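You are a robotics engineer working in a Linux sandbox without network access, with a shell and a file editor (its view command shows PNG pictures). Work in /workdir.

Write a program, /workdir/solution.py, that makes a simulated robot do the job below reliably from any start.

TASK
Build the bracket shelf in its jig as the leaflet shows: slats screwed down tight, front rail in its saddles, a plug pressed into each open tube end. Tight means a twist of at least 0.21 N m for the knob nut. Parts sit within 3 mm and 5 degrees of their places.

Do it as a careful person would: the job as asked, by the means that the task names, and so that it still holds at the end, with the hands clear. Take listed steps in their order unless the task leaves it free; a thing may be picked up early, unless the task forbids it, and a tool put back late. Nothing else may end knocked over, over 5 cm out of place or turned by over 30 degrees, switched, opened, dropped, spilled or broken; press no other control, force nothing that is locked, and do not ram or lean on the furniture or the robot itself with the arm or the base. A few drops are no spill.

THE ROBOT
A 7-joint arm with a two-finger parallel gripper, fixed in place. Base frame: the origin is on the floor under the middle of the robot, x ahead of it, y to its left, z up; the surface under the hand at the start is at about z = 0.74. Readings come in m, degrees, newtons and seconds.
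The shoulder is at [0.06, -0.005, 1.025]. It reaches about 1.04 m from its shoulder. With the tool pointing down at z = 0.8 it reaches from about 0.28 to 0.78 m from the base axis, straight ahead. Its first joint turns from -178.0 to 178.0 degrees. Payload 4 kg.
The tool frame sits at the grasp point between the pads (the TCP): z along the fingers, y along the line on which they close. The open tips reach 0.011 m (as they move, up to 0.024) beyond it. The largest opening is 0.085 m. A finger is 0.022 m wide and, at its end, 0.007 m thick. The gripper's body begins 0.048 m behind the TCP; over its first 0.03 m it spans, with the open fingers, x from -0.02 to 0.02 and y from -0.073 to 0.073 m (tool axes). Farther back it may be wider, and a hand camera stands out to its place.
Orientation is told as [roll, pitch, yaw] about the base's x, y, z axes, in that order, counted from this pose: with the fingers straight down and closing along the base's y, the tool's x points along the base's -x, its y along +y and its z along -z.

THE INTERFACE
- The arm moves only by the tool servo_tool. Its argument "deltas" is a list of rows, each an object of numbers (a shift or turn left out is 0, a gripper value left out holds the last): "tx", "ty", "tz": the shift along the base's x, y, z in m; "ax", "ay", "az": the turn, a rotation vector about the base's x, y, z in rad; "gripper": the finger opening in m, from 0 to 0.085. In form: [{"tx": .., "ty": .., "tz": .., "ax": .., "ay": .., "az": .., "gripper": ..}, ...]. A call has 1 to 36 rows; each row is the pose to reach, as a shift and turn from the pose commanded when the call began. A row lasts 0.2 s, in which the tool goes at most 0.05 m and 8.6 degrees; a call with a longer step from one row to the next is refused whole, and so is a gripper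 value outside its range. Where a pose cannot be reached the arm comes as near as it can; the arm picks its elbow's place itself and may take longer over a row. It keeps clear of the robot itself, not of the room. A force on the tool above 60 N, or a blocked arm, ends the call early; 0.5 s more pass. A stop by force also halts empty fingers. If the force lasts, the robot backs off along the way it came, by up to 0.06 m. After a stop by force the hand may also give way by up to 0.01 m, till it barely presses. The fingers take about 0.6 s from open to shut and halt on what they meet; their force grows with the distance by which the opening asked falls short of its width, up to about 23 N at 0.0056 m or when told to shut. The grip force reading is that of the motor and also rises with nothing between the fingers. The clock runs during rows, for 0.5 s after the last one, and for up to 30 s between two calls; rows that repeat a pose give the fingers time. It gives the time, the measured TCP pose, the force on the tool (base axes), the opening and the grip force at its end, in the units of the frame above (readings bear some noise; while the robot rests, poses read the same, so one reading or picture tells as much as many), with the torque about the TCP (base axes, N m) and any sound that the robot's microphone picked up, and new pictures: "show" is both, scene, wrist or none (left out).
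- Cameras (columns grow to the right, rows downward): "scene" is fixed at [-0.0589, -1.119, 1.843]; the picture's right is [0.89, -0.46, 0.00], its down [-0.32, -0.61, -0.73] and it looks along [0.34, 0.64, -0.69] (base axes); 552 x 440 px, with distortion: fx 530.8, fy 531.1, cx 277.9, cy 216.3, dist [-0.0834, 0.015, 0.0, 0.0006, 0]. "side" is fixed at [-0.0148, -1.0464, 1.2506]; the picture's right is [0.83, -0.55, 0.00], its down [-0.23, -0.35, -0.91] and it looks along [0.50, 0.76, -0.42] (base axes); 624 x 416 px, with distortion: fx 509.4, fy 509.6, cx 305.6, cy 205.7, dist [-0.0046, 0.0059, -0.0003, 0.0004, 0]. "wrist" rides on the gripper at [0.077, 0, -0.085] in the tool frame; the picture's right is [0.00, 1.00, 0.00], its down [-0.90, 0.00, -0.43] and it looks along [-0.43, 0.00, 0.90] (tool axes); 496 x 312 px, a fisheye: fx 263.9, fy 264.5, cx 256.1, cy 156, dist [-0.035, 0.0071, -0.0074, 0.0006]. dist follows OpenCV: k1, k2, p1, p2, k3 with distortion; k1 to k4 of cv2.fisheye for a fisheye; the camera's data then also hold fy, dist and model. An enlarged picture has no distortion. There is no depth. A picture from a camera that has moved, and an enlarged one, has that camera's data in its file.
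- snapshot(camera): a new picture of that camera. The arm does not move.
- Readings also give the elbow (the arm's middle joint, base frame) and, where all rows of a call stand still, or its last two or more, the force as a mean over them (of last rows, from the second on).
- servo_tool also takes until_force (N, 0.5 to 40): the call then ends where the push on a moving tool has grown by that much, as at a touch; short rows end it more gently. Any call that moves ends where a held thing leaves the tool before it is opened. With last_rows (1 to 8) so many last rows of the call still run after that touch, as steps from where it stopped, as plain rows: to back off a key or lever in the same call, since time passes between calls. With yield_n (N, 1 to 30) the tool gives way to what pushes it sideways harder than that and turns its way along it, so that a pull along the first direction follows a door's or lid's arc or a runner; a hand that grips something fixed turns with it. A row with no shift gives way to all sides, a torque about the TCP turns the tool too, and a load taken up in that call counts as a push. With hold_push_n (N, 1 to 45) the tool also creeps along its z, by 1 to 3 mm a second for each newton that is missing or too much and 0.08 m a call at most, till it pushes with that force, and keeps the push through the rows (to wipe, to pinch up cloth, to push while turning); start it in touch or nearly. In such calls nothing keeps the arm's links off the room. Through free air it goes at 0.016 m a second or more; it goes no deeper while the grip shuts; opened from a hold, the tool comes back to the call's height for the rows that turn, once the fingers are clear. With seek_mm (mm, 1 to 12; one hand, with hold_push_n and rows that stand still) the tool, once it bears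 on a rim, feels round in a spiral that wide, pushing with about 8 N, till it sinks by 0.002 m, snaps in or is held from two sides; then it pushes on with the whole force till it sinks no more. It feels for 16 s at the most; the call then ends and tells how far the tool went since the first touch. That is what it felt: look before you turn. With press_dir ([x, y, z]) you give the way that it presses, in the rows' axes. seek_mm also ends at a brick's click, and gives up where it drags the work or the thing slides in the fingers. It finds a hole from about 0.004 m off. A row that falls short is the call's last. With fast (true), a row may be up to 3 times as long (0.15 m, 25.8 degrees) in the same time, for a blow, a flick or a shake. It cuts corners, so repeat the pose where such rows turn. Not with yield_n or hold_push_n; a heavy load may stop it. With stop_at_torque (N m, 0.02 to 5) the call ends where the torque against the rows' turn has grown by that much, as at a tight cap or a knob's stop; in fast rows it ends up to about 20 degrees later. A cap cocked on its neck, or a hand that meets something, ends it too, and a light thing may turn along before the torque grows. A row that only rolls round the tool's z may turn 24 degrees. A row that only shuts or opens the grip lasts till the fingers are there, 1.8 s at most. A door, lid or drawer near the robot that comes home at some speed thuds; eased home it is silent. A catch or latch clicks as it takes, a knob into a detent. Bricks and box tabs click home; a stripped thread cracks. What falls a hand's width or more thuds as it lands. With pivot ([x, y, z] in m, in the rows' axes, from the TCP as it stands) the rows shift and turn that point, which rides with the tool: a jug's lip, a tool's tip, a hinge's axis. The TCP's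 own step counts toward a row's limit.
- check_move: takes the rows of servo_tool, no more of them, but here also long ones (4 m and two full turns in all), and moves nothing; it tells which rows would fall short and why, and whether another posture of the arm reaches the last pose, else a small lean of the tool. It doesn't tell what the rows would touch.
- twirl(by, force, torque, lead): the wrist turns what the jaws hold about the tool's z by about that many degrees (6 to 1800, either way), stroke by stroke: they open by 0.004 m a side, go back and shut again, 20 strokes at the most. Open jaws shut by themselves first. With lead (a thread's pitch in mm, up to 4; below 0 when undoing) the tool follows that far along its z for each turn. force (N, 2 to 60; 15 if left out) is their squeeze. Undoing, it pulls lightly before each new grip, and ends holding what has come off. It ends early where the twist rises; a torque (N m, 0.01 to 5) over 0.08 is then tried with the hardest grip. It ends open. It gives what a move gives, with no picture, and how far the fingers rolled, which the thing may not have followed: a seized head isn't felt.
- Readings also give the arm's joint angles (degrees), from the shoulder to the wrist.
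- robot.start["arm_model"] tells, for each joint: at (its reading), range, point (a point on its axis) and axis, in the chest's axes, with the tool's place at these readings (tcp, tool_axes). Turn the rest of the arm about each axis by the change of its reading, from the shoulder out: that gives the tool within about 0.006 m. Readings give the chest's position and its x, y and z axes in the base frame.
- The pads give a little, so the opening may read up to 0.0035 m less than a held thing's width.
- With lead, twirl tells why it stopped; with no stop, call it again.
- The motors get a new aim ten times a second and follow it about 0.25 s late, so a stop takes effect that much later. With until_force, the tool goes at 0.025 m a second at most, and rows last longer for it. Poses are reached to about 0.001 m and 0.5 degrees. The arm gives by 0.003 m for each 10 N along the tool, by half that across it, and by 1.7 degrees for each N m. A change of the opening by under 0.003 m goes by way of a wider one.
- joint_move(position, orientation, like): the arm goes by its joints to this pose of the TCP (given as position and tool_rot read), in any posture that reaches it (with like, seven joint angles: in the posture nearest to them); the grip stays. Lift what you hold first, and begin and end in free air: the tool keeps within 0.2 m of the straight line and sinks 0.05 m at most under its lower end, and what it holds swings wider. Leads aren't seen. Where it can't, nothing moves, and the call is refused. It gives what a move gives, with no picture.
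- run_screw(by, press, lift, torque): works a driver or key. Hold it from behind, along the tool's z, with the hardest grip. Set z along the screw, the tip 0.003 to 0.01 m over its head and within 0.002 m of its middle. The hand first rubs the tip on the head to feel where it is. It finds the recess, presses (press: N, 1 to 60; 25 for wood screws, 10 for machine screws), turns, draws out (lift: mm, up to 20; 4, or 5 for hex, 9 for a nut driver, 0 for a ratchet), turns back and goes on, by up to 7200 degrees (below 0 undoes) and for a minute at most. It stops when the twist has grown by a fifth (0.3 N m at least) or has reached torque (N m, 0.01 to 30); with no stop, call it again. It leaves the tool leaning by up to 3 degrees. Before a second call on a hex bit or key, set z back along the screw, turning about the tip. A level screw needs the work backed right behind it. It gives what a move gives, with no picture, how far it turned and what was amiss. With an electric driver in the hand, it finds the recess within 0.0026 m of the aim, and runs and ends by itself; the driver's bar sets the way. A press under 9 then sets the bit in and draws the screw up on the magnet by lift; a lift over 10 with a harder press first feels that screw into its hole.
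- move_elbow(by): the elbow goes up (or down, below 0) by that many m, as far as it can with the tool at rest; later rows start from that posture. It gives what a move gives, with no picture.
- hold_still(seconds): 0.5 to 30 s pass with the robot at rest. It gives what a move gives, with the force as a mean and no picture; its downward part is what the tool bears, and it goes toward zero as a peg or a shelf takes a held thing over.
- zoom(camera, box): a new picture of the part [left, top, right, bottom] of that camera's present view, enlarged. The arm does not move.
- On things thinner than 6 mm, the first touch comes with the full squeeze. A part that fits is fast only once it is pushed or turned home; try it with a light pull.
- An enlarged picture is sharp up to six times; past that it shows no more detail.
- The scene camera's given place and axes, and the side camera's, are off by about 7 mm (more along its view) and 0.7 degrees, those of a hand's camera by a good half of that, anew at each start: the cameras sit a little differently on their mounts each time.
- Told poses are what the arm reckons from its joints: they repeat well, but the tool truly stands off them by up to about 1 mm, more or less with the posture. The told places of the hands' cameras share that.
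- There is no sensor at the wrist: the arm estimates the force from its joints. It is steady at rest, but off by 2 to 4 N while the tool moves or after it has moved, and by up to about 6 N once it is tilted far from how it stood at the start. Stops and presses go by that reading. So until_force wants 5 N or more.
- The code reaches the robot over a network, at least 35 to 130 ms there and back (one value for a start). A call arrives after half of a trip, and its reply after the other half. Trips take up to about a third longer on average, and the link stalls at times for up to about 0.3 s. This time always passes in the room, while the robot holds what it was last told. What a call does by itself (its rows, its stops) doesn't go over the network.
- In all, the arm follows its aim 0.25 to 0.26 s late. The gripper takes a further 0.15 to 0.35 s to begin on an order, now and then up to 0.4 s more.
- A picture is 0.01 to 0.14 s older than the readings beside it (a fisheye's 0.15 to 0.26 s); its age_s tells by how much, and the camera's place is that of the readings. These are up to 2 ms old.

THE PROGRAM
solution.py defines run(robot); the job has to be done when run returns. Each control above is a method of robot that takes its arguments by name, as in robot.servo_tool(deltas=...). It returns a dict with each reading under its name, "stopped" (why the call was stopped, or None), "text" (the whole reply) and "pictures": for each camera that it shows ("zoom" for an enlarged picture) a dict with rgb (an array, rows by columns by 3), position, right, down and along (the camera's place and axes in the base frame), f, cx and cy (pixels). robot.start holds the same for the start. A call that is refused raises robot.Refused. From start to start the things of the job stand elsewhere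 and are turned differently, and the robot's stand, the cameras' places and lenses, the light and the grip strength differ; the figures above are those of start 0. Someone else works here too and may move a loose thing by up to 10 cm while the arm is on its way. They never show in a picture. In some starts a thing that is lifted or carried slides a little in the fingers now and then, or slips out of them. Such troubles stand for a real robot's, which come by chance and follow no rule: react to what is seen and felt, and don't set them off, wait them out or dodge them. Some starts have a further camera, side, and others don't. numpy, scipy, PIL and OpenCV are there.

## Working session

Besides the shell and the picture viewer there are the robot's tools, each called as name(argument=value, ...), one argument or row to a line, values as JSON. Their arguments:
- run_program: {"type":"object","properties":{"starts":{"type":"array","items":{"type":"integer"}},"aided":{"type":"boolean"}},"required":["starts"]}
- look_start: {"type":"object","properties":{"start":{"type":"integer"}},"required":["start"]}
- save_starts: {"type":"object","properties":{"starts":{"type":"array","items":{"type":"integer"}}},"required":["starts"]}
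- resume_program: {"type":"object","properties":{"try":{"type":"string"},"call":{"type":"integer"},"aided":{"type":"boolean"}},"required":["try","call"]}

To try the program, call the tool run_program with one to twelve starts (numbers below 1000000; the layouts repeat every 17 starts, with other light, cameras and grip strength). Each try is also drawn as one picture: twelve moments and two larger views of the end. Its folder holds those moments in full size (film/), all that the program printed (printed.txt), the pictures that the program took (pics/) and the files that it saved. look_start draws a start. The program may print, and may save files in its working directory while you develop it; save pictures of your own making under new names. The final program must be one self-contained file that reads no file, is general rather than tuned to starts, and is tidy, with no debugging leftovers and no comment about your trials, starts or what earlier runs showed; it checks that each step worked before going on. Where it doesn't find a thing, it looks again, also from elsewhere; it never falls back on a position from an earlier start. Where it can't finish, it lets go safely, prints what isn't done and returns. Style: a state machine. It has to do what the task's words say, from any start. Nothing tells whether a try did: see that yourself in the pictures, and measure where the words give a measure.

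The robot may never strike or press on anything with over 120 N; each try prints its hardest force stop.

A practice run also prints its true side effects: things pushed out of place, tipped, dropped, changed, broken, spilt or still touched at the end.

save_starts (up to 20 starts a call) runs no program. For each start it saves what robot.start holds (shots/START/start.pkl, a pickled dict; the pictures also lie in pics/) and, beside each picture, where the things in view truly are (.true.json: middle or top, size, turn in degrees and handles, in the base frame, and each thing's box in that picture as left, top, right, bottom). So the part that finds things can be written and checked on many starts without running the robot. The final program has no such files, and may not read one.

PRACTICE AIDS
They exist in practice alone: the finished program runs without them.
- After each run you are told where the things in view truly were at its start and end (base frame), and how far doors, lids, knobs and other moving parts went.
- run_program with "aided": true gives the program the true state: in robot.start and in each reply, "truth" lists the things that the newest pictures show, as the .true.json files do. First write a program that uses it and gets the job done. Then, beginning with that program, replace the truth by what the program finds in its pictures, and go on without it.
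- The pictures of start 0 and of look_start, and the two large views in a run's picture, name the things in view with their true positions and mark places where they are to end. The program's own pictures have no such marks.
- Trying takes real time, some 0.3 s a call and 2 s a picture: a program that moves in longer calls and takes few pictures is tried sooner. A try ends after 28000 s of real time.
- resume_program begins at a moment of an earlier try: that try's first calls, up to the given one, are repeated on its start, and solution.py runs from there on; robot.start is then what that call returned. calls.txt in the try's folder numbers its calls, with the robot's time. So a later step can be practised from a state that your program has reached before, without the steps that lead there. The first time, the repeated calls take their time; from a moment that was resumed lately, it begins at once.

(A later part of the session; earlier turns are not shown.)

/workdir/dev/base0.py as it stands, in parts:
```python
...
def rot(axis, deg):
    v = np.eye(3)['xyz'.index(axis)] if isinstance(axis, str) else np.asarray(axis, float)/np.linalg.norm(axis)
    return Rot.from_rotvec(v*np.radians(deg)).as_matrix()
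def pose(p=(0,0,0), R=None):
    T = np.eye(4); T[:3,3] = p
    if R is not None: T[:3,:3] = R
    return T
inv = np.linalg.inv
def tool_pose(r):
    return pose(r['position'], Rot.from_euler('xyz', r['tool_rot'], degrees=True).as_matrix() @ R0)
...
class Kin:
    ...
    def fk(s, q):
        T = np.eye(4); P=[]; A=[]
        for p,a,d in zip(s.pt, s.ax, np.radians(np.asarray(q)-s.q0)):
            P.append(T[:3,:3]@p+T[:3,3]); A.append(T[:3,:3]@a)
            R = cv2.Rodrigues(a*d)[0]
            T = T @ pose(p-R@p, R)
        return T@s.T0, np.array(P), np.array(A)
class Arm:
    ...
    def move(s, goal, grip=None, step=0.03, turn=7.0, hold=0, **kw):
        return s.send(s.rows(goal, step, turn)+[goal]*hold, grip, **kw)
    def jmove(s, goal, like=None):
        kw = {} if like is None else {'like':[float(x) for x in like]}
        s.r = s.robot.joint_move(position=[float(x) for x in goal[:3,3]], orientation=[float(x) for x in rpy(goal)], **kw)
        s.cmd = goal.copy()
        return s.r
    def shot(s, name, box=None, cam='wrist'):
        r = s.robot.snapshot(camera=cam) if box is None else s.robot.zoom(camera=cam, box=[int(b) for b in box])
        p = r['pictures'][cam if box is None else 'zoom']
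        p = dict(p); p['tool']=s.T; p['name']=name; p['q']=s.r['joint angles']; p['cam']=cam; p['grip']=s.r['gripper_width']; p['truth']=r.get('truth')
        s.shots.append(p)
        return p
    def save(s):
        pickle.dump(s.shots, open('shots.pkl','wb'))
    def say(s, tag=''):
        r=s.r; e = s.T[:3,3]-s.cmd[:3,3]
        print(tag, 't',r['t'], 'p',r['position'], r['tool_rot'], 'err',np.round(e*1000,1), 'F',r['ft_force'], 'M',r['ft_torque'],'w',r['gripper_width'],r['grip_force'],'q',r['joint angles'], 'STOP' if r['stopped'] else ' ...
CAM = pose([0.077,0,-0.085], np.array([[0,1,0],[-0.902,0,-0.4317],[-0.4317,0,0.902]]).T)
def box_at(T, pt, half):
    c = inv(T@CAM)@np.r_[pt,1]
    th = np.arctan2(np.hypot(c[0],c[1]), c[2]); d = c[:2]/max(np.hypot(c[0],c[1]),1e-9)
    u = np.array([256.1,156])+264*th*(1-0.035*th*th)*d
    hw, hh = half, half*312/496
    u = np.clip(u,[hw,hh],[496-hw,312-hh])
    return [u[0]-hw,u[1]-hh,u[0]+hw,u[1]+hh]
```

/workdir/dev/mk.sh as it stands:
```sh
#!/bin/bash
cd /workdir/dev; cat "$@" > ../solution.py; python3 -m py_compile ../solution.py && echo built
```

```bash
cd /workdir/dev && cat >> base0.py <<'EOF'
SH = np.array([0.06,0,1.025]); L1,L2,L3 = 0.4208,0.3143,0.3095
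LIM = np.array([[-175,175],[-126,126],[-175,175],[2,145],[-175,175],[-117,117],[-175,175.]])
def _rz(a):
    c,s=np.cos(a),np.sin(a); o=np.zeros_like(a); return np.stack([c,-s,o,s,c,o,o,o,o+1],-1).reshape(-1,3,3)
def _ry(a):
    c,s=np.cos(a),np.sin(a); o=np.zeros_like(a); return np.stack([c,o,s,o,o+1,o,-s,o,c],-1).reshape(-1,3,3)
def postures(T, swivel=np.arange(-90,91,5.)):
    W = T[:3,3]-L3*T[:3,2]; v = W-SH; d = np.linalg.norm(v)
    if not 0.2<d<L1+L2-1e-3: return np.zeros((0,7)), np.zeros((0,3))
    v/=d; up = np.array([0,0,1.])-v*v[2]; up/=np.linalg.norm(up); side=np.cross(v,up)
    al = np.arccos((L1*L1+d*d-L2*L2)/(2*L1*d)); s=np.radians(swivel)[:,None]
    u = np.cos(al)*v+np.sin(al)*(np.cos(s)*up+np.sin(s)*side); E=SH+L1*u; f=(W-E)/L2
    out=[];El=[]
    for sg in (1,-1):
        q1=np.arctan2(sg*u[:,1],sg*u[:,0]); q2=sg*np.arccos(u[:,2]); A=_rz(q1)@_ry(q2)
        g=np.einsum('nji,nj->ni',A,f); q3=-np.arctan2(g[:,1],g[:,0]); q4=np.arccos(np.clip(g[:,2],-1,1))
        B=A@_rz(-q3)@_ry(q4); M=B.transpose(0,2,1)@T[:3,:3]@np.diag([-1,-1,1.])
        for sw in (1,-1):
            q6=sw*np.arccos(np.clip(M[:,2,2],-1,1)); q5=-np.arctan2(sw*M[:,1,2],sw*M[:,0,2]); q7=-np.arctan2(sw*M[:,2,1],-sw*M[:,2,0])
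            out.append(np.degrees(np.stack([q1,q2,q3,q4,q5,q6,q7],1))); El.append(E)
    return np.vstack(out), np.vstack(El)
def best_posture(T, near=None):
    Q,E = postures(T)
    if not len(Q): return None
    m = np.minimum(Q-LIM[:,0], LIM[:,1]-Q)
    c = (np.clip(25-m,0,None)**2).sum(1)/10 - 300*E[:,2] + 0.1*np.abs(Q[:,[2,4]]).sum(1) + 50*(Q[:,5]<0)
    if near is not None: c = c+0.05*np.abs(Q-near).sum(1)
    c[m.min(1)<3]=np.inf
    return Q[c.argmin()] if np.isfinite(c.min()) else None
def look(target, dist, az, el, spin=0):
    # camera on the line from target toward (az, el); fingers on the lower side unless spun
    d = rot('z',az)@rot('y',-el)@np.array([1.,0,0]); z=-d; x=rot('z',az)@np.array([0,1.,0]); y=np.cross(z,x)
    return pose(np.asarray(target)+dist*d, np.array([x,y,z]).T@rot('z',spin))@inv(CAM)
EOF
cat > t.py <<'EOF'
exec(open('base0.py').read())
for i in (0,3,15):
    s=pickle.load(open(f'../shots/{i}/start.pkl','rb'))
    K=Kin(s); T=tool_pose(s)
    Q,E=postures(T); j=np.abs(Q-s['joint angles']).sum(1).argmin(); print(Q[j], s['joint angles'], K.fk(Q[j])[0][:3,3], T[:3,3], best_posture(T))
for az in range(0,360,45):
    T=look((0.45,-0.11,0.82),0.36,az,60); print(az,T[:3,3],T[:3,2],best_posture(T))
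    T=look((0.45,-0.11,0.82),0.36,az,60,180); print(az,T[:3,3],T[:3,2],best_posture(T))
EOF
python3 t.py
```

```text
[   6.4623   16.3107   43.5441   86.2969  -11.3933   81.7266 -142.4631] [3.2, 14.3, 38.3, 87.3, -8.9, 81.4, -144.4] [ 0.4342 -0.1771  1.0723] [ 0.4253 -0.1762  1.075 ] [ -25.8165   12.9634    0.       86.2969   -0.0883   80.5597 -154.1692]
[124.023  -29.046   70.1637  88.423   27.7932 100.8165 129.2318] [121.5, -29.9, 69.0, 89.9, 28.4, 100.3, 130.2] [0.37   0.0829 1.1482] [0.37   0.0698 1.1427] [112.7402 -11.8341  83.8726  88.423   11.8274  92.7102 151.586 ]
[-34.8413  20.3244 -63.3634  85.2563  18.1443  85.5472 151.5244] [-34.5, 23.3, -65.4, 83.9, 21.1, 86.2, 149.5] [0.4429 0.0678 1.0895] [0.4554 0.0659 1.0857] [-30.3471  17.8579 -55.0202  85.2563  14.6219  84.4631 155.2247]
0 [ 0.6034 -0.11    1.0202] [-0.8249  0.     -0.5653] None
0 [ 0.5467 -0.11    1.053 ] [-0.0771  0.     -0.997 ] [-12.1588  29.8209  -0.      65.3883   0.931   89.1161  12.1091]
45 [ 0.5585 -0.0015  1.0202] [-0.5833 -0.5833 -0.5653] None
45 [ 0.5184 -0.0416  1.053 ] [-0.0545 -0.0545 -0.997 ] [-2.9826 23.1795  0.     76.0273  3.3049 83.7679 47.5379]
90 [0.45   0.0434 1.0202] [-0.     -0.8249 -0.5653] [  42.8652   33.9314    8.4842   91.2062   38.366    92.4475 -136.0756]
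90 [ 0.45   -0.0133  1.053 ] [-0.     -0.0771 -0.997 ] [ 1.549  11.6624 -0.     92.2499  4.5532 76.2491 87.3619]
135 [ 0.3415 -0.0015  1.0202] [ 0.5833 -0.5833 -0.5653] [  60.5689    2.1112   -0.      140.688    56.8929   71.5527 -142.123 ]
135 [ 0.3816 -0.0416  1.053 ] [ 0.0545 -0.0545 -0.997 ] [ -4.6449   0.4039  -0.     105.144    3.0263  71.1022 138.7488]
180 [ 0.2966 -0.11    1.0202] [ 0.8249 -0.     -0.5653] None
180 [ 0.3533 -0.11    1.053 ] [ 0.0771 -0.     -0.997 ] [ -22.2069   -1.6069    0.      107.1254   -1.7735   70.3927 -157.2579]
225 [ 0.3415 -0.2185  1.0202] [ 0.5833  0.5833 -0.5653] [-75.7961  25.105   -0.     107.0357 -45.2446  86.2073 140.3321]
225 [ 0.3816 -0.1784  1.053 ] [ 0.0545  0.0545 -0.997 ] [ -32.6448    7.9292    0.       96.8608   -4.4891   74.3073 -101.1747]
270 [ 0.45   -0.2634  1.0202] [ 0.      0.8249 -0.5653] [-68.2107  60.0986 -45.8275  48.7901  -8.5212 113.651  117.8339]
270 [ 0.45   -0.2067  1.053 ] [ 0.      0.0771 -0.997 ] [-30.5892  20.0527  -0.      80.7199  -3.8498  81.5008 -58.7657]
315 [ 0.5585 -0.2185  1.0202] [-0.5833  0.5833 -0.5653] None
315 [ 0.5184 -0.1784  1.053 ] [-0.0545  0.0545 -0.997 ] [-22.334   28.567   -0.      67.465   -1.7044  88.0524 -22.547 ]
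```

```bash
cd /workdir/dev && cat > e1.py <<'EOF'
def run(robot):
    a = Arm(robot)
    def go(name, T, pts, full=False):
        q = best_posture(T, np.array(a.r['joint angles']))
        if q is None: print(name,'no posture'); return
        try:
            if a.T[2,3]<1.05:
                U=a.T; U[2,3]=1.08; a.cmd=a.T; a.move(U)
            H=T.copy(); H[2,3]=max(T[2,3],1.08)
            a.jmove(H,best_posture(H,q)); a.cmd=a.T
        except robot.Refused as e:
            print(name,'refused',e); return
        a.move(T,hold=1); a.say(name)
        if full: a.shot(name)
        for i,(pt,h) in enumerate(pts): a.shot(f'{name}_{i}', box_at(a.T,pt,h))
    C=(0.45,-0.11,0.82)
    for az in range(0,360,45):
        go(f'j{az}', look(C,0.36,az,60,180), [(C,150)], az==0)
    for az in (90,135,225,270):
        go(f'k{az}', look(C,0.36,az,35,180), [(C,150)])
    B=(0.42,-0.46,0.75)
    for az in (0,90,225,270):
        go(f'b{az}', look(B,0.33,az,60,180), [(B,170)])
    S=(0.42,0.2,0.75)
    for az in (0,90,270):
        go(f's{az}', look(S,0.33,az,60,180), [(S,170)])
    P=(0.4,0.4,0.76)
    for az in (0,90,270):
        go(f'p{az}', look(P,0.2,az,60,180), [(P,130)])
    a.shot('fing',[90,150,420,312])
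    a.save()
EOF
./mk.sh base0.py e1.py
```

```text
built
```

run_program(
  starts=[0],
)

```text
start 0: the program ran to its end; ended at 163 s after 75 calls; force stops 1, the hardest at 60 N; side effects: none; picture: runs/004_start0/film.png
truly, at the start (base frame, m): shelf bracket middle [0.448, -0.417, 0.752], turned 170.0 degrees; shelf bracket middle [0.38, -0.51, 0.752], turned 159.0 degrees; pine slat middle [0.396, 0.097, 0.747], turned -2.0 degrees; pine slat middle [0.446, 0.203, 0.747], turned -5.0 degrees; front rail middle [0.446, 0.283, 0.752], turned -1.0 degrees; knob nut middle [0.258, -0.121, 0.75], turned 43.0 degrees; knob nut middle [0.489, -0.468, 0.75], turned -84.0 degrees; knob nut middle [0.354, -0.455, 0.75], turned -56.0 degrees; knob nut middle [0.39, -0.541, 0.75], turned -108.0 degrees; tube plug middle [0.338, 0.426, 0.758], turned -90.0 degrees; tube plug middle [0.338, 0.37, 0.758], turned -90.0 degrees; tube plug middle [0.398, 0.426, 0.758], turned -90.0 degrees; tube plug middle [0.398, 0.37, 0.758], turned -90.0 degrees; tube plug middle [0.458, 0.426, 0.758], turned -90.0 degrees; tube plug middle [0.458, 0.37, 0.758], turned -90.0 degrees
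truly, at the end (base frame, m): shelf bracket middle [0.448, -0.417, 0.752], turned 170.0 degrees; shelf bracket middle [0.38, -0.51, 0.752], turned 159.0 degrees; pine slat middle [0.396, 0.097, 0.747], turned -2.0 degrees; pine slat middle [0.446, 0.203, 0.747], turned -5.0 degrees; front rail middle [0.446, 0.283, 0.752], turned -1.0 degrees; knob nut middle [0.258, -0.121, 0.75], turned 43.0 degrees; knob nut middle [0.489, -0.468, 0.75], turned -84.0 degrees; knob nut middle [0.354, -0.455, 0.75], turned -56.0 degrees; knob nut middle [0.39, -0.541, 0.75], turned -108.0 degrees; tube plug middle [0.338, 0.426, 0.758], turned -90.0 degrees; tube plug middle [0.338, 0.37, 0.758], turned -90.0 degrees; tube plug middle [0.398, 0.426, 0.758], turned -90.0 degrees; tube plug middle [0.398, 0.37, 0.758], turned -90.0 degrees; tube plug middle [0.458, 0.426, 0.758], turned -90.0 degrees; tube plug middle [0.458, 0.37, 0.758], turned -90.0 degrees
 0.03] w 0.0851 0.0 q [-22.9, 28.6, -0.4, 67.5, -1.8, 88.1, -22.4]  
k90 t 56.4 p [0.4507, 0.0764, 0.9905] [-0.2, -29.1, -89.7] err [0.7 0.3 0.2] F [-0.7, 2.1, 0.6] M [-0.42, -0.24, 0.02] w 0.0851 0.1 q [29.7, 24.5, -0.4, 93.4, 25.5, 78.9, 51.4]  
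k135 t 61.4 p [0.3184, 0.0218, 0.9898] [-0.7, -29.3, -45.0] err [-0.   0.2 -0.5] F [-1.0, 3.0, 1.2] M [-0.37, -0.22, -0.01] w 0.0851 0.2 q [37.7, -7.3, -2.2, 132.8, 35.0, 57.7, 75.1]  
k225 t 72.6 p [0.3184, -0.2409, 0.9894] [0.0, -29.4, 44.9] err [-0.   0.7 -0.9] F [-0.4, -1.2, 0.9] M [0.05, -0.02, 0.33] w 0.0851 0.2 q [-66.8, 15.9, 0.0, 106.9, -28.8, 71.4, -55.5]  
k270 t 78.4 p [0.4498, -0.2963, 0.9905] [0.1, -29.6, 89.7] err [-0.2 -0.2  0.2] F [-0.8, -0.3, -0.5] M [0.07, -0.05, 0.01] w 0.0851 0.1 q [-56.9, 44.6, -17.3, 59.4, -9.6, 97.7, -47.6]  
b0 refused it found no way there; nothing moved
b90 t 91.7 p [0.4203, -0.3785, 0.9566] [-0.1, -4.2, -90.1] err [ 0.3 -0.2 -0.4] F [-2.8, 0.8, -0.6] M [-0.21, -0.44, 0.13] w 0.0851 0.1 q [-45.9, 31.0, -1.9, 81.6, 4.5, 64.6, 132.4]  
b225 t 106.2 p [0.3615, -0.5175, 0.9566] [0.1, -4.9, 45.1] err [-0.7  0.3 -0.4] F [-1.1, 1.1, 0.3] M [-0.21, -0.16, 0.12] w 0.0851 0.1 q [-62.8, 45.1, -1.2, 55.3, -3.9, 81.2, -72.3]  
b270 refused it found no way there; nothing moved
s0 t 114.2 p [0.502, 0.1988, 0.9562] [0.0, -4.6, 179.9] err [ 0.3 -1.2 -0.8] F [1.3, 1.5, 0.7] M [-0.33, 0.17, 0.25] w 0.0851 0.1 q [21.9, 31.1, -1.7, 81.5, -0.9, 71.6, -23.2]  
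s90 t 122.0 p [0.4204, 0.2818, 0.9567] [0.0, -4.3, -89.8] err [ 0.4  0.1 -0.3] F [-0.1, 1.1, 1.8] M [-0.22, -0.05, 0.16] w 0.0851 0.0 q [39.5, 26.6, -0.9, 89.0, 4.0, 67.2, 48.3]  
s270 t 133.8 p [0.4201, 0.1182, 0.9567] [0.2, -4.7, 90.1] err [ 0.1 -0.1 -0.3] F [-1.4, 1.1, -0.3] M [-0.29, -0.09, 0.11] w 0.0851 0.1 q [16.2, 14.6, 2.5, 107.4, -6.3, 57.2, -100.3]  
p0 t 141.6 p [0.4163, 0.3998, 0.854] [-0.2, -4.3, 179.9] err [-0.4 -0.2 -0.4] F [-0.9, 0.8, 1.4] M [-0.2, -0.05, 0.0] w 0.0851 0.1 q [45.7, 42.9, -0.9, 79.9, -3.1, 60.1, -44.8]  
p90 t 150.0 p [0.4061, 0.4093, 1.0361] [-0.4, 3.4, -91.0] err [0. 0. 0.] F [-0.3, 0.2, -0.3] M [-0.09, -0.08, 0.19] w 0.0851 0.1 q [46.4, 30.3, -3.3, 67.6, -0.8, 79.7, 40.0] STOP stopped in row 4: the force on the tool passed its limit at 60 N (the readings are from after the stop); the commanded pose is now the measured one
p270 t 163.0 p [0.3997, 0.3832, 0.8545] [0.1, -4.6, 89.9] err [-0.3 -0.1  0.1] F [-0.1, 0.7, 0.3] M [-0.23, -0.03, 0.14] w 0.0851 0.1 q [47.1, 36.6, 1.2, 92.8, -5.4, 47.5, -132.8]
```

```bash
cd /workdir; head -c 2200 runs/004_start0/printed.txt; cat > dev/mont.py <<'EOF'
import sys,pickle,cv2,numpy as np
def mont(ims,cols=3,names=None,out='/workdir/pics/m.png',scale=1):
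    ims=[cv2.resize(i,None,fx=scale,fy=scale,interpolation=cv2.INTER_CUBIC if scale>1 else cv2.INTER_AREA) if scale!=1 else i.copy() for i in ims]
    h=max(i.shape[0] for i in ims); w=max(i.shape[1] for i in ims); rows=(len(ims)+cols-1)//cols
    W=np.zeros((rows*h,cols*w,3),np.uint8)
    for k,i in enumerate(ims):
        i=np.ascontiguousarray(i)
        if names: cv2.putText(i,names[k],(4,14),cv2.FONT_HERSHEY_SIMPLEX,0.5,(255,255,0),1)
        W[(k//cols)*h:(k//cols)*h+i.shape[0],(k%cols)*w:(k%cols)*w+i.shape[1]]=i
    cv2.imwrite(out,W[...,::-1])
if __name__=='__main__':
    S=pickle.load(open(sys.argv[1],'rb'))
    pre=sys.argv[2].split(',')
    S=[s for s in S if any(s['name'].startswith(p) for p in pre)]
    mont([s['rgb'] for s in S],int(sys.argv[3]) if len(sys.argv)>3 else 3,[s['name'] for s in S],scale=float(sys.argv[4]) if len(sys.argv)>4 else 1)
    print([(s['name'],s['rgb'].shape,s['f']) for s in S][:4])
EOF
python3 dev/mont.py runs/004_start0/shots.pkl j,k
```

```text
j0 t 9.6 p [0.5461, -0.1101, 1.0519] [-0.3, -4.4, 179.9] err [-0.6 -0.1 -1.1] F [-0.3, 2.5, -0.8] M [-0.24, -0.05, 0.14] w 0.0851 0.0 q [-12.4, 29.8, 0.1, 65.6, 0.6, 89.0, 12.4]  
j45 t 13.2 p [0.5184, -0.042, 1.0526] [-0.3, -4.5, -135.0] err [ 0.  -0.4 -0.4] F [-0.5, 0.0, 1.3] M [-0.08, -0.28, 0.06] w 0.0851 0.0 q [-3.7, 23.4, -0.7, 75.7, 3.4, 84.2, 47.6]  
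j90 t 17.0 p [0.4496, -0.0139, 1.0524] [0.0, -4.4, -90.1] err [-0.4 -0.6 -0.6] F [0.7, 1.1, 0.5] M [-0.11, 0.16, 0.15] w 0.0851 0.0 q [0.7, 11.7, -0.7, 92.3, 4.6, 76.2, 87.5]  
j135 t 21.5 p [0.3812, -0.0413, 1.0525] [-0.3, -4.4, -44.9] err [-0.4  0.3 -0.5] F [-0.5, 2.7, 0.2] M [-0.44, -0.05, 0.14] w 0.0851 0.1 q [-6.4, 0.5, -1.9, 105.0, 3.3, 71.3, 138.7]  
j180 t 38.1 p [0.3532, -0.1107, 1.053] [-0.1, -4.0, 0.4] err [-0.1 -0.7  0. ] F [-1.7, 1.5, 0.8] M [-0.33, -0.47, 0.19] w 0.0851 0.0 q [-18.3, -1.4, 4.0, 106.9, -1.4, 70.9, -157.0]  
j225 t 42.7 p [0.3811, -0.1779, 1.0532] [0.0, -4.3, 45.3] err [-0.5  0.5  0.2] F [-1.7, -0.4, -0.2] M [0.06, -0.2, 0.14] w 0.0851 0.0 q [-32.2, 7.9, 0.7, 96.8, -4.5, 74.5, -100.7]  
j270 t 46.6 p [0.4493, -0.2063, 1.0527] [0.1, -4.8, 90.0] err [-0.7  0.4 -0.3] F [-1.0, 1.0, 0.7] M [-0.1, -0.22, 0.12] w 0.0851 0.1 q [-30.0, 20.1, 1.5, 80.6, -4.6, 81.8, -57.9]  
j315 t 50.2 p [0.5181, -0.1789, 1.0524] [-0.3, -4.6, 134.9] err [-0.3 -0.5 -0.6] F [0.0, 0.9, 1.4] M [-0.28, -0.15, 0.03] w 0.0851 0.0 q [-22.9, 28.6, -0.4, 67.5, -1.8, 88.1, -22.4]  
k90 t 56.4 p [0.4507, 0.0764, 0.9905] [-0.2, -29.1, -89.7] err [0.7 0.3 0.2] F [-0.7, 2.1, 0.6] M [-0.42, -0.24, 0.02] w 0.0851 0.1 q [29.7, 24.5, -0.4, 93.4, 25.5, 78.9, 51.4]  
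k135 t 61.4 p [0.3184, 0.0218, 0.9898] [-0.7, -29.3, -45.0] err [-0.   0.2 -0.5] F [-1.0, 3.0, 1.2] M [-0.37, -0.22, -0.01] w 0.0851 0.2 q [37.7, -7.3, -2.2, 132.8, 35.0, 57.7, 75.1]  
k225 t 72.6 p [0.3184, -0.2409, 0.9894] [0.0, -29.4, 44.9] err [-0.   0.7 -0.9] F [-0.4, -1.2, 0.9] M [0.05, -0.02, 0.33] w 0.0851 0.2 q [-66.8, 15.9, 0.0, 106.9, -28.8, 71.4, -55.5]  
k270 t 78.4 p [0.4498, -0.2963, 0.9905] [0.1, -29.6, 89.7] err [-0.2 -0.2  0.2] F [-0.8, -0.3, -0.5] M [0.07, -0.05, 0.01] w 0.0851 0.1 q [-56.9, 44.6, -17.3, 59.4, -9.6, 97.7, -47.6]  
b0 refused it [('j0', (312, 496, 3), 263.9), ('j0_0', (496, 496, 3), 360.7), ('j45_0', (496, 496, 3), 360.7), ('j90_0', (496, 496, 3), 360.7)]
```

View /workdir/pics/m.png

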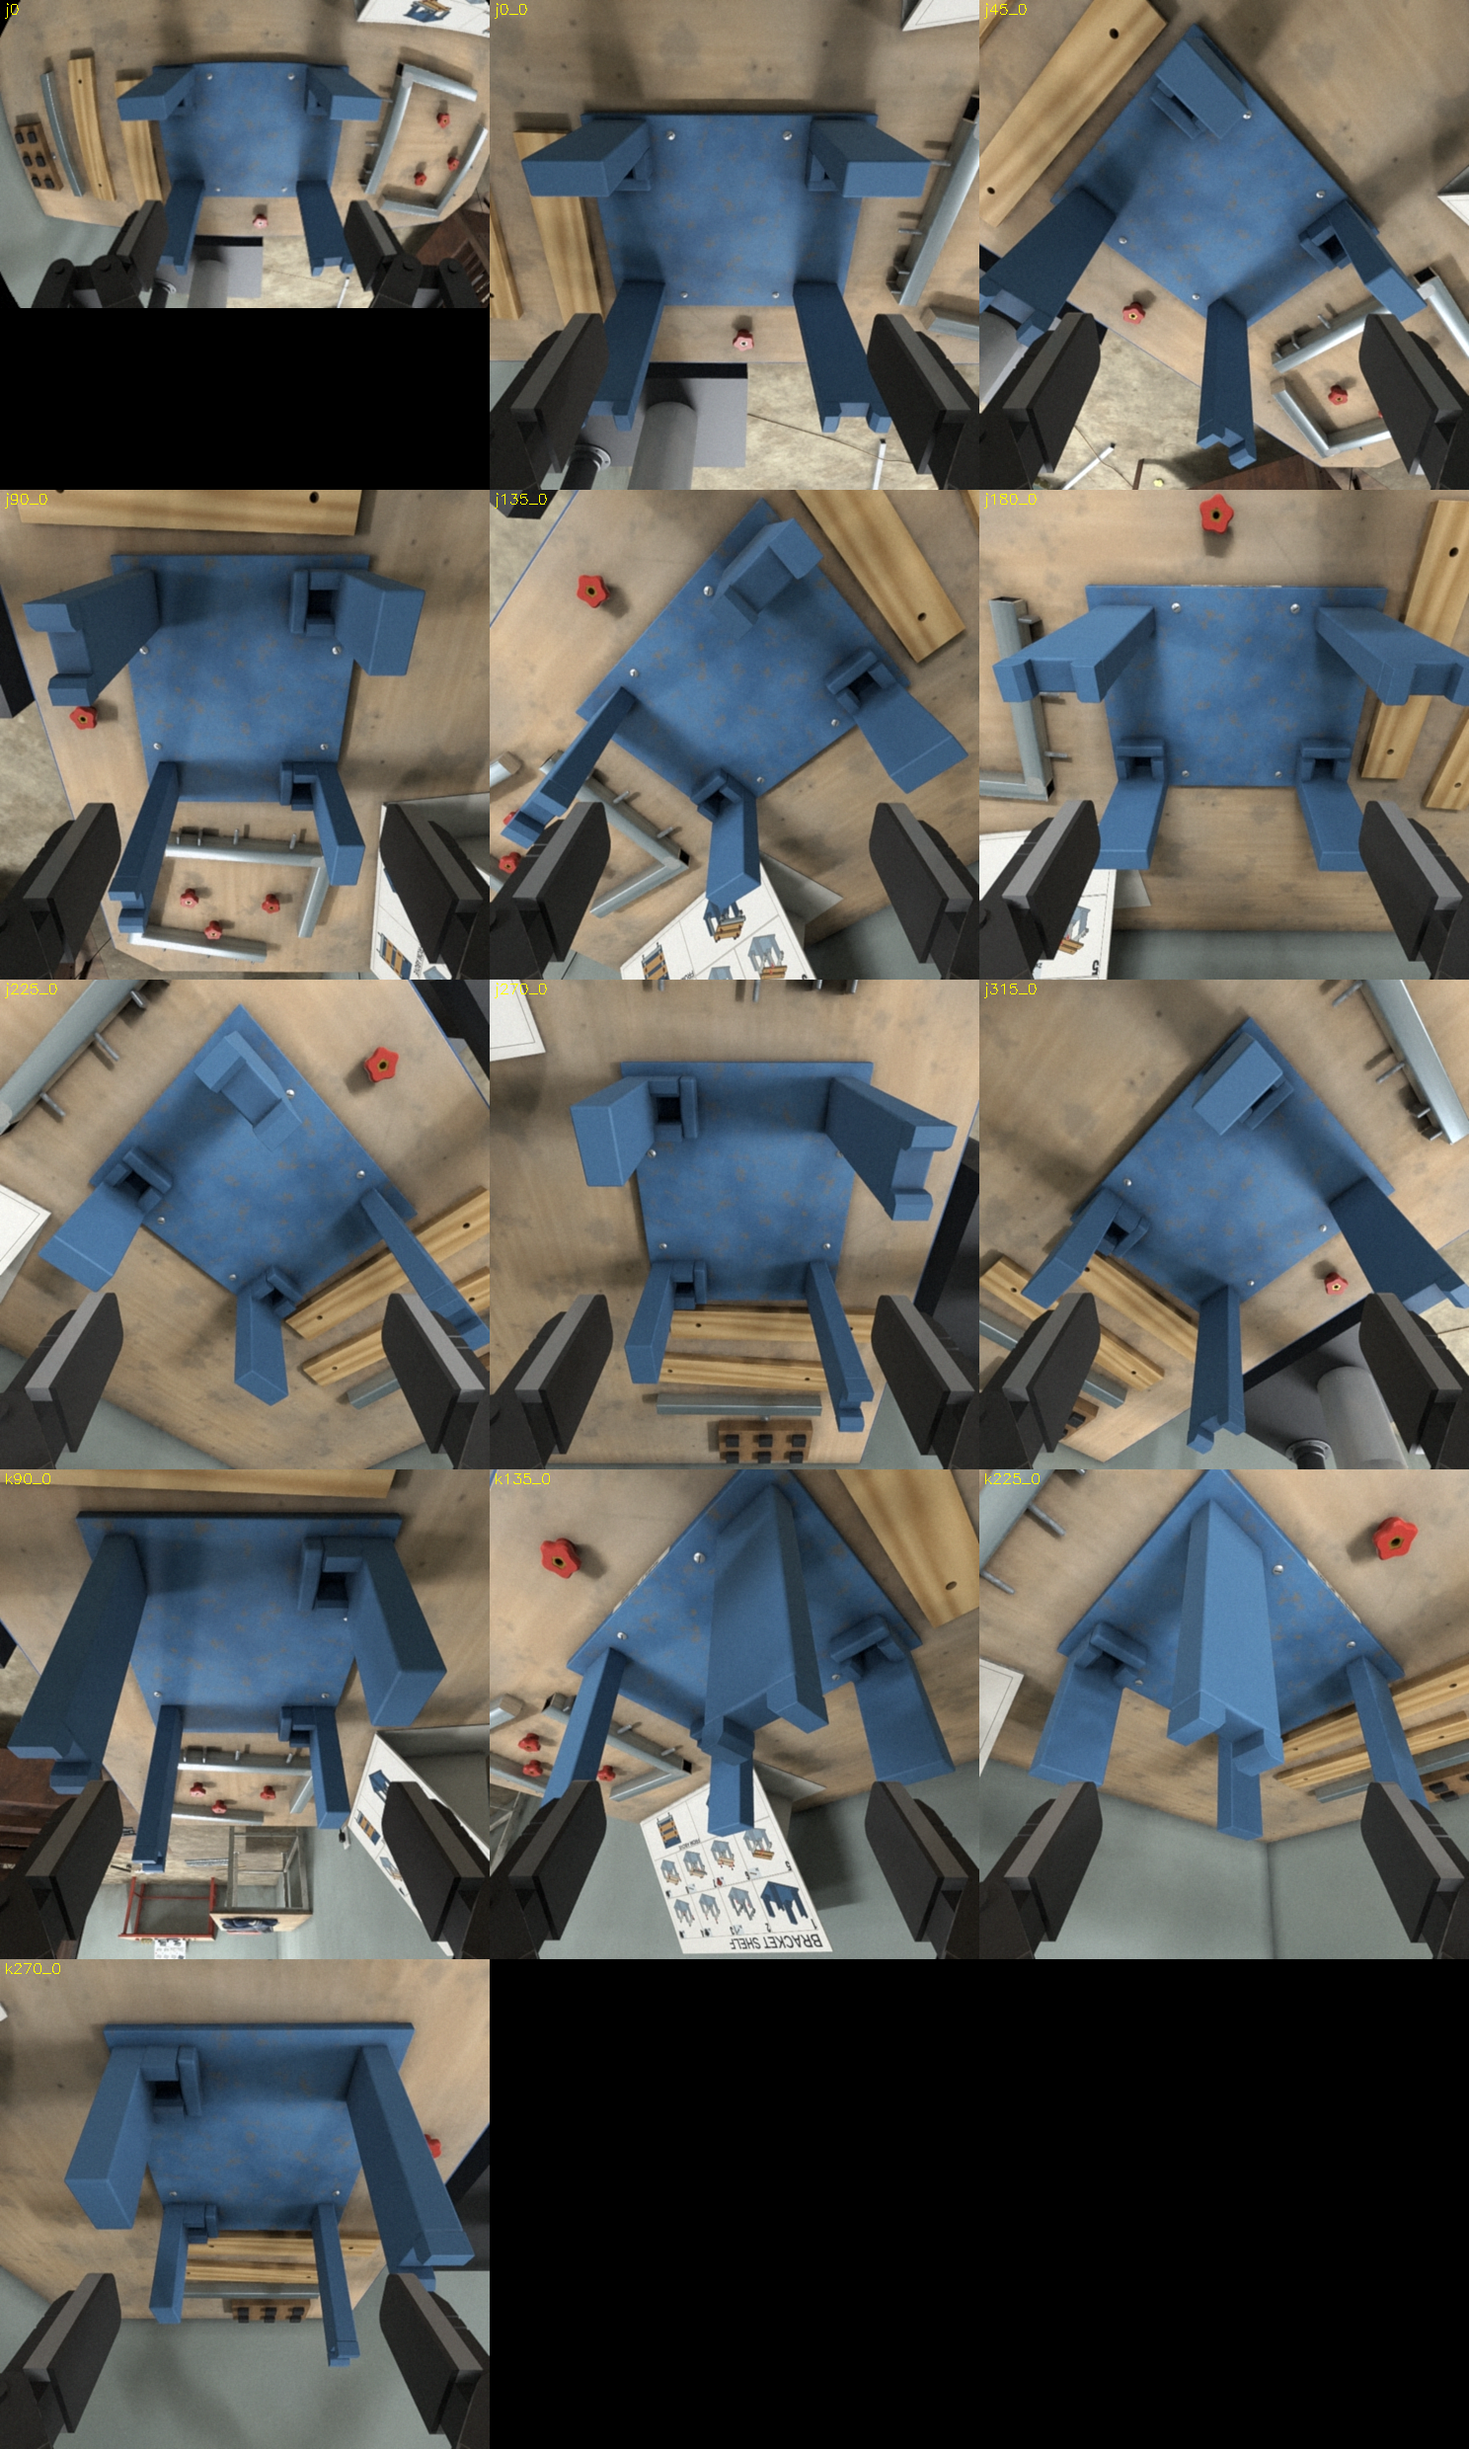

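```bash
cd /workdir; ls runs/004_start0/film; tail -12 runs/004_start0/calls.txt; python3 dev/mont.py runs/004_start0/shots.pkl b,s,p,f 4 0.8
```

```text
00_0s.png
01_16s.png
02_22s.png
03_43s.png
04_55s.png
05_71s.png
06_77s.png
07_104s.png
08_120s.png
09_139s.png
10_149s.png
11_163s.png
62 139.2 s joint_move
63 141.6 s servo_tool
64 141.6 s zoom
65 143.8 s servo_tool
66 148.8 s joint_move
67 150.0 s servo_tool
68 150.1 s zoom
69 151.1 s servo_tool
70 160.6 s joint_move
71 163.0 s servo_tool
72 163.0 s zoom
73 163.1 s zoom
[('b90_0', (496, 496, 3), 298.4), ('b225_0', (496, 496, 3), 297.4), ('s0_0', (496, 496, 3), 298.4), ('s90_0', (496, 496, 3), 298.4)]
```

View /workdir/pics/m.png

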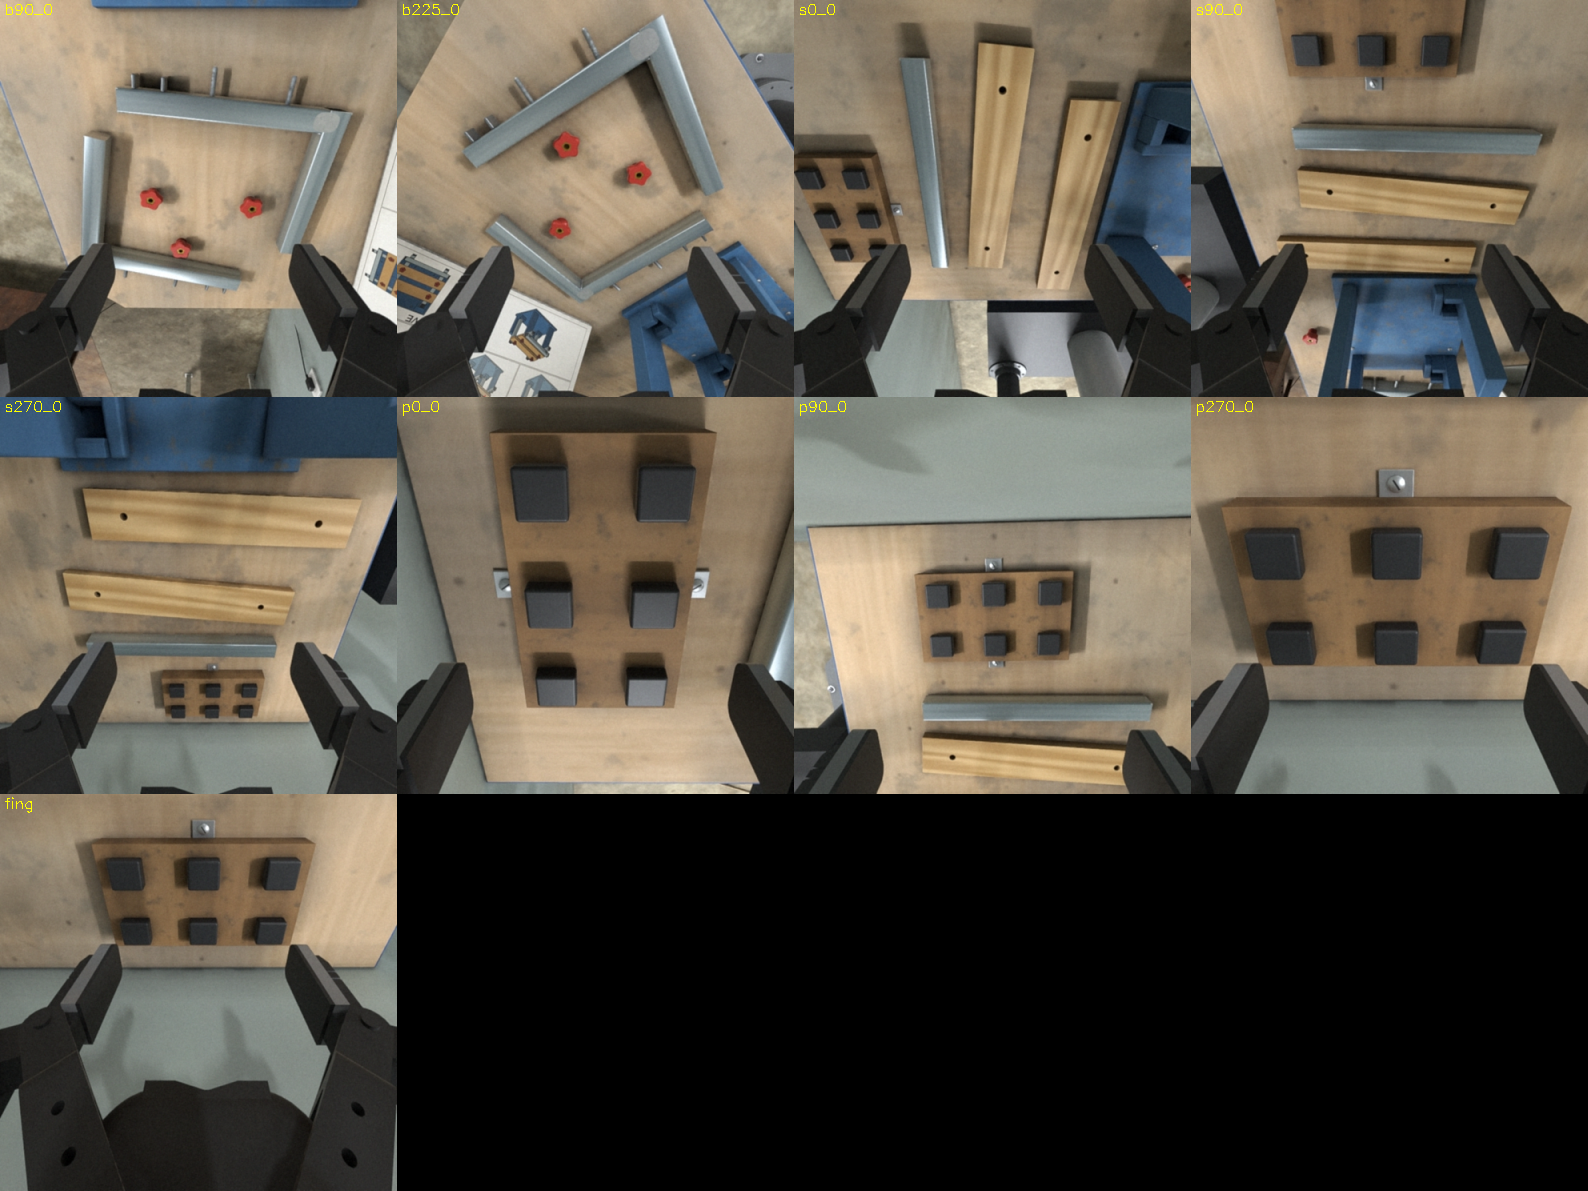

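View /workdir/runs/004_start0/film.png

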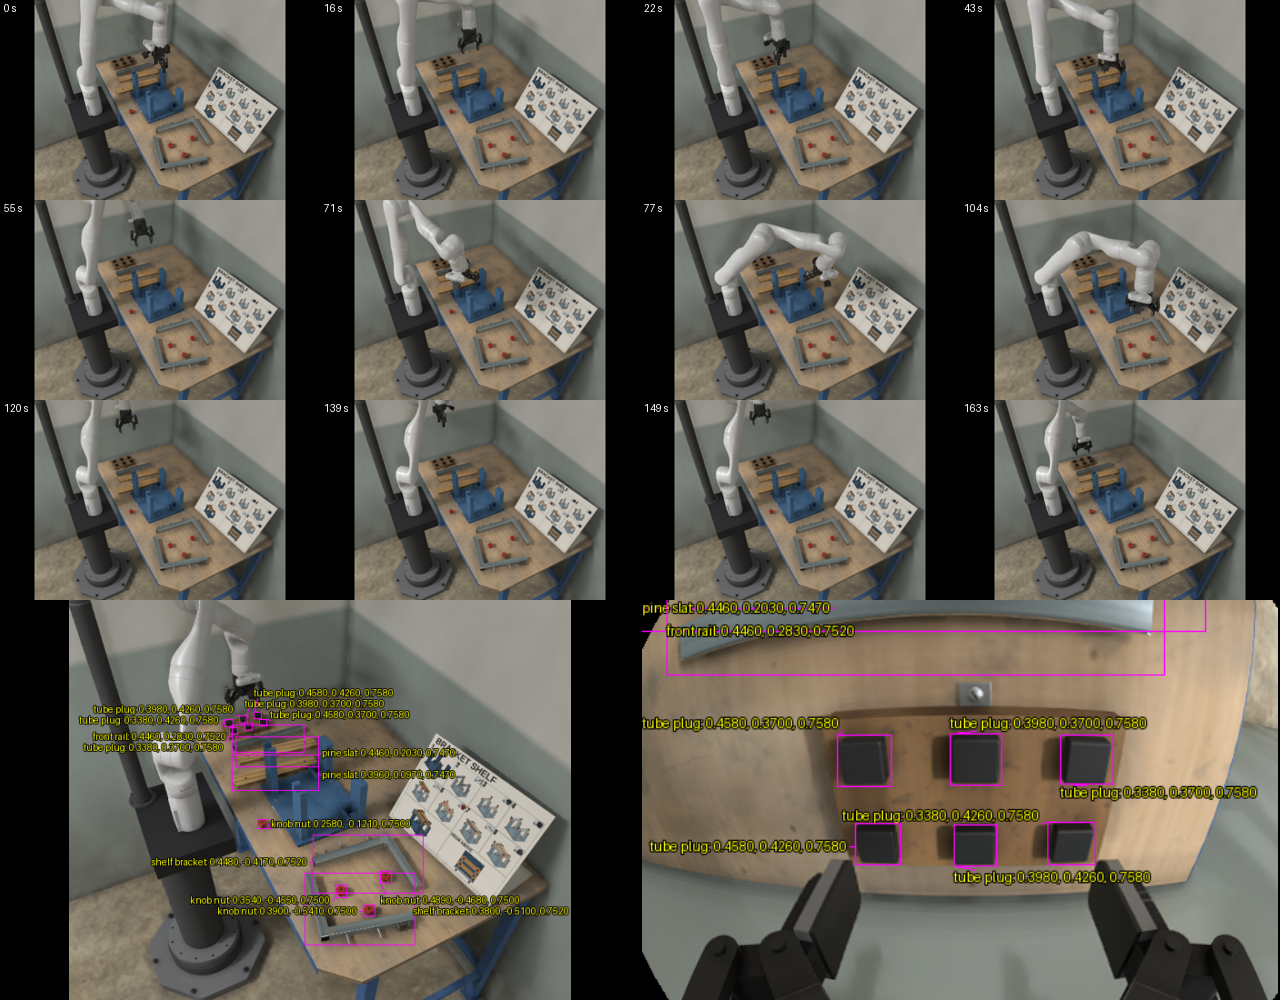

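```bash
cd /workdir/dev && cat > g1.py <<'EOF'
exec(open('base0.py').read())
from scipy.optimize import least_squares
from mont import mont
S=pickle.load(open('../runs/004_start0/shots.pkl','rb'))
def camT(p): return pose(p['position'], Rot.from_matrix(np.array([p['right'],p['down'],p['along']]).T).as_matrix())
for s in S[:3]:
    print(s['name'], {k:v for k,v in s.items() if k in('f','cx','cy','age_s')}); print(inv(s['tool'])@camT(s))
def proj(p,X,E=np.eye(4)):
    # E: error of camera mount in tool frame
    T=p['tool']@E@inv(p['tool'])@camT(p)
    c=(np.atleast_2d(X)-T[:3,3])@T[:3,:3]
    return c[:,:2]/c[:,2:]*p['f']+[p['cx'],p['cy']]
def back(p,u,z,E=np.eye(4)):
    T=p['tool']@E@inv(p['tool'])@camT(p)
    d=np.c_[(np.atleast_2d(u)-[p['cx'],p['cy']])/p['f'],np.ones(len(np.atleast_2d(u)))]@T[:3,:3].T
    return T[:3,3]+d*((z-T[2,3])/d[:,2])[:,None]
D={s['name']:s for s in S}
if __name__=='__main__':
  X0=back(D['j180_0'],np.array([[1188,614],[1308,615],[1198,781],[1292,782]])*1488/1484-[992,496],0.754)
  print(X0)
  obs=[]
  for s in S:
    if s['name'][0] in 'jk' and s['name'].endswith('_0'):
        im=s['rgb'].astype(float); g=cv2.GaussianBlur(im[...,0],(0,0),1.5)
        for i,u in enumerate(proj(s,X0)):
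            x,y=np.round(u).astype(int)
            if min(x,y)<14 or max(x,y)>480: continue
            w=g[y-12:y+13,x-12:x+13]; j=np.unravel_index(w.argmax(),w.shape); x+=j[1]-12;y+=j[0]-12
            w=im[y-9:y+10,x-9:x+10]; r=w[...,0]/w.sum(2); r=r-np.median(r); m=np.clip(r/ (0.6*r.max()),0,1); m[m<0.4]=0
            if not 20<m.sum()<110 or m[0].sum()+m[-1].sum()+m[:,0].sum()+m[:,-1].sum()>2: continue
            yy,xx=np.mgrid[-9:10,-9:10]; obs.append((s,i,np.array([x+(m*xx).sum()/m.sum(),y+(m*yy).sum()/m.sum()])))
  def res(x):
    E=pose(x[:3],Rot.from_rotvec(x[3:6]).as_matrix()); X=x[6:18].reshape(4,3)
    return np.concatenate([proj(s,X[i],E)[0]-u for s,i,u in obs])
  r=least_squares(res,np.r_[np.zeros(6),X0.ravel()],loss='soft_l1',f_scale=0.5)
  print(len(obs),r.x[:3]*1000,np.degrees(r.x[3:6])); X=r.x[6:].reshape(4,3); print(X, np.linalg.norm(X[:,None]-X,axis=2))
  for (s,i,u),e in zip(obs,r.fun.reshape(-1,2)): print(s['name'],i,np.round(e,2),end=' | ')
  np.save('E0.npy',pose(r.x[:3],Rot.from_rotvec(r.x[3:6]).as_matrix())); np.save('X0.npy',X)
EOF
python3 g1.py
```

```text
j0 {'f': 263.9, 'cx': 256.1, 'cy': 156.0, 'age_s': 0.216}
[[ 0.0007 -0.9026 -0.4304  0.0765]
 [ 1.      0.0004  0.0009  0.0008]
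 [-0.0006 -0.4304  0.9026 -0.085 ]
 [ 0.      0.      0.      1.    ]]
j0_0 {'f': 360.7, 'cx': 245.8, 'cy': 248.8, 'age_s': 0.233}
[[ 0.0008 -0.9026 -0.4304  0.0765]
 [ 1.      0.0004  0.001   0.0008]
 [-0.0007 -0.4304  0.9026 -0.085 ]
 [ 0.      0.      0.      1.    ]]
j45_0 {'f': 360.7, 'cx': 248.1, 'cy': 248.7, 'age_s': 0.219}
[[-0.0005 -0.9025 -0.4307  0.0761]
 [ 1.     -0.0004 -0.0002  0.0002]
 [ 0.     -0.4307  0.9025 -0.0847]
 [ 0.      0.      0.      1.    ]]
[[ 0.338  -0.1616  0.754 ]
 [ 0.3382 -0.0404  0.754 ]
 [ 0.5449 -0.1611  0.754 ]
 [ 0.5455 -0.0396  0.754 ]]
16 [ 12.5056  -1.3533 -28.537 ] [ 0.2401  0.4469 -0.3729]
[[ 0.3265 -0.1697  0.7436]
 [ 0.3264 -0.037   0.7443]
 [ 0.4277 -0.0981  0.7905]
 [ 0.5532 -0.0361  0.7448]] [[0.     0.1327 0.1325 0.2631]
 [0.1327 0.     0.127  0.2267]
 [0.1325 0.127  0.     0.1472]
 [0.2631 0.2267 0.1472 0.    ]]
j0_0 3 [-0.11 -0.03] | j45_0 3 [-0.72 -0.39] | j90_0 0 [ 0.96 -0.1 ] | j90_0 3 [-0.61  0.43] | j135_0 1 [0.01 0.02] | j135_0 3 [-0.6   0.35] | j180_0 0 [ 0.12 -0.29] | j180_0 1 [ 0.01 -0.02] | j180_0 3 [0.13 0.16] | j225_0 0 [0.19 0.21] | j225_0 3 [ 0.22 -0.04] | j270_0 0 [ 1.05 -0.7 ] | j270_0 3 [-0.25  0.41] | k135_0 0 [0.31 0.37] | k225_0 0 [ 0.08 -0.02] | k270_0 3 [-0.57 -0.63] | 
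```

```bash
cd /workdir/dev && cat > g2.py <<'EOF'
from g1 import *
def ortho(p,x0,x1,y0,y1,z,res,E=np.eye(4)):
    xs=np.arange(x1,x0,-res); ys=np.arange(y1,y0,-res)
    X,Y=np.meshgrid(xs,ys,indexing='ij'); u=proj(p,np.c_[X.ravel(),Y.ravel(),np.full(X.size,z)],E).reshape(*X.shape,2).astype(np.float32)
    return cv2.remap(p['rgb'],u[...,0],u[...,1],cv2.INTER_CUBIC)
if __name__=='__main__':
    im=cv2.resize(D['j90_0']['rgb'],None,fx=2,fy=2,interpolation=cv2.INTER_CUBIC)
    im2=cv2.resize(D['j180_0']['rgb'],None,fx=2,fy=2,interpolation=cv2.INTER_CUBIC)
    mont([im[80:720],im2[120:800]],2)
EOF
python3 g2.py
```

```text
j0 {'f': 263.9, 'cx': 256.1, 'cy': 156.0, 'age_s': 0.216}
[[ 0.0007 -0.9026 -0.4304  0.0765]
 [ 1.      0.0004  0.0009  0.0008]
 [-0.0006 -0.4304  0.9026 -0.085 ]
 [ 0.      0.      0.      1.    ]]
j0_0 {'f': 360.7, 'cx': 245.8, 'cy': 248.8, 'age_s': 0.233}
[[ 0.0008 -0.9026 -0.4304  0.0765]
 [ 1.      0.0004  0.001   0.0008]
 [-0.0007 -0.4304  0.9026 -0.085 ]
 [ 0.      0.      0.      1.    ]]
j45_0 {'f': 360.7, 'cx': 248.1, 'cy': 248.7, 'age_s': 0.219}
[[-0.0005 -0.9025 -0.4307  0.0761]
 [ 1.     -0.0004 -0.0002  0.0002]
 [ 0.     -0.4307  0.9025 -0.0847]
 [ 0.      0.      0.      1.    ]]
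```

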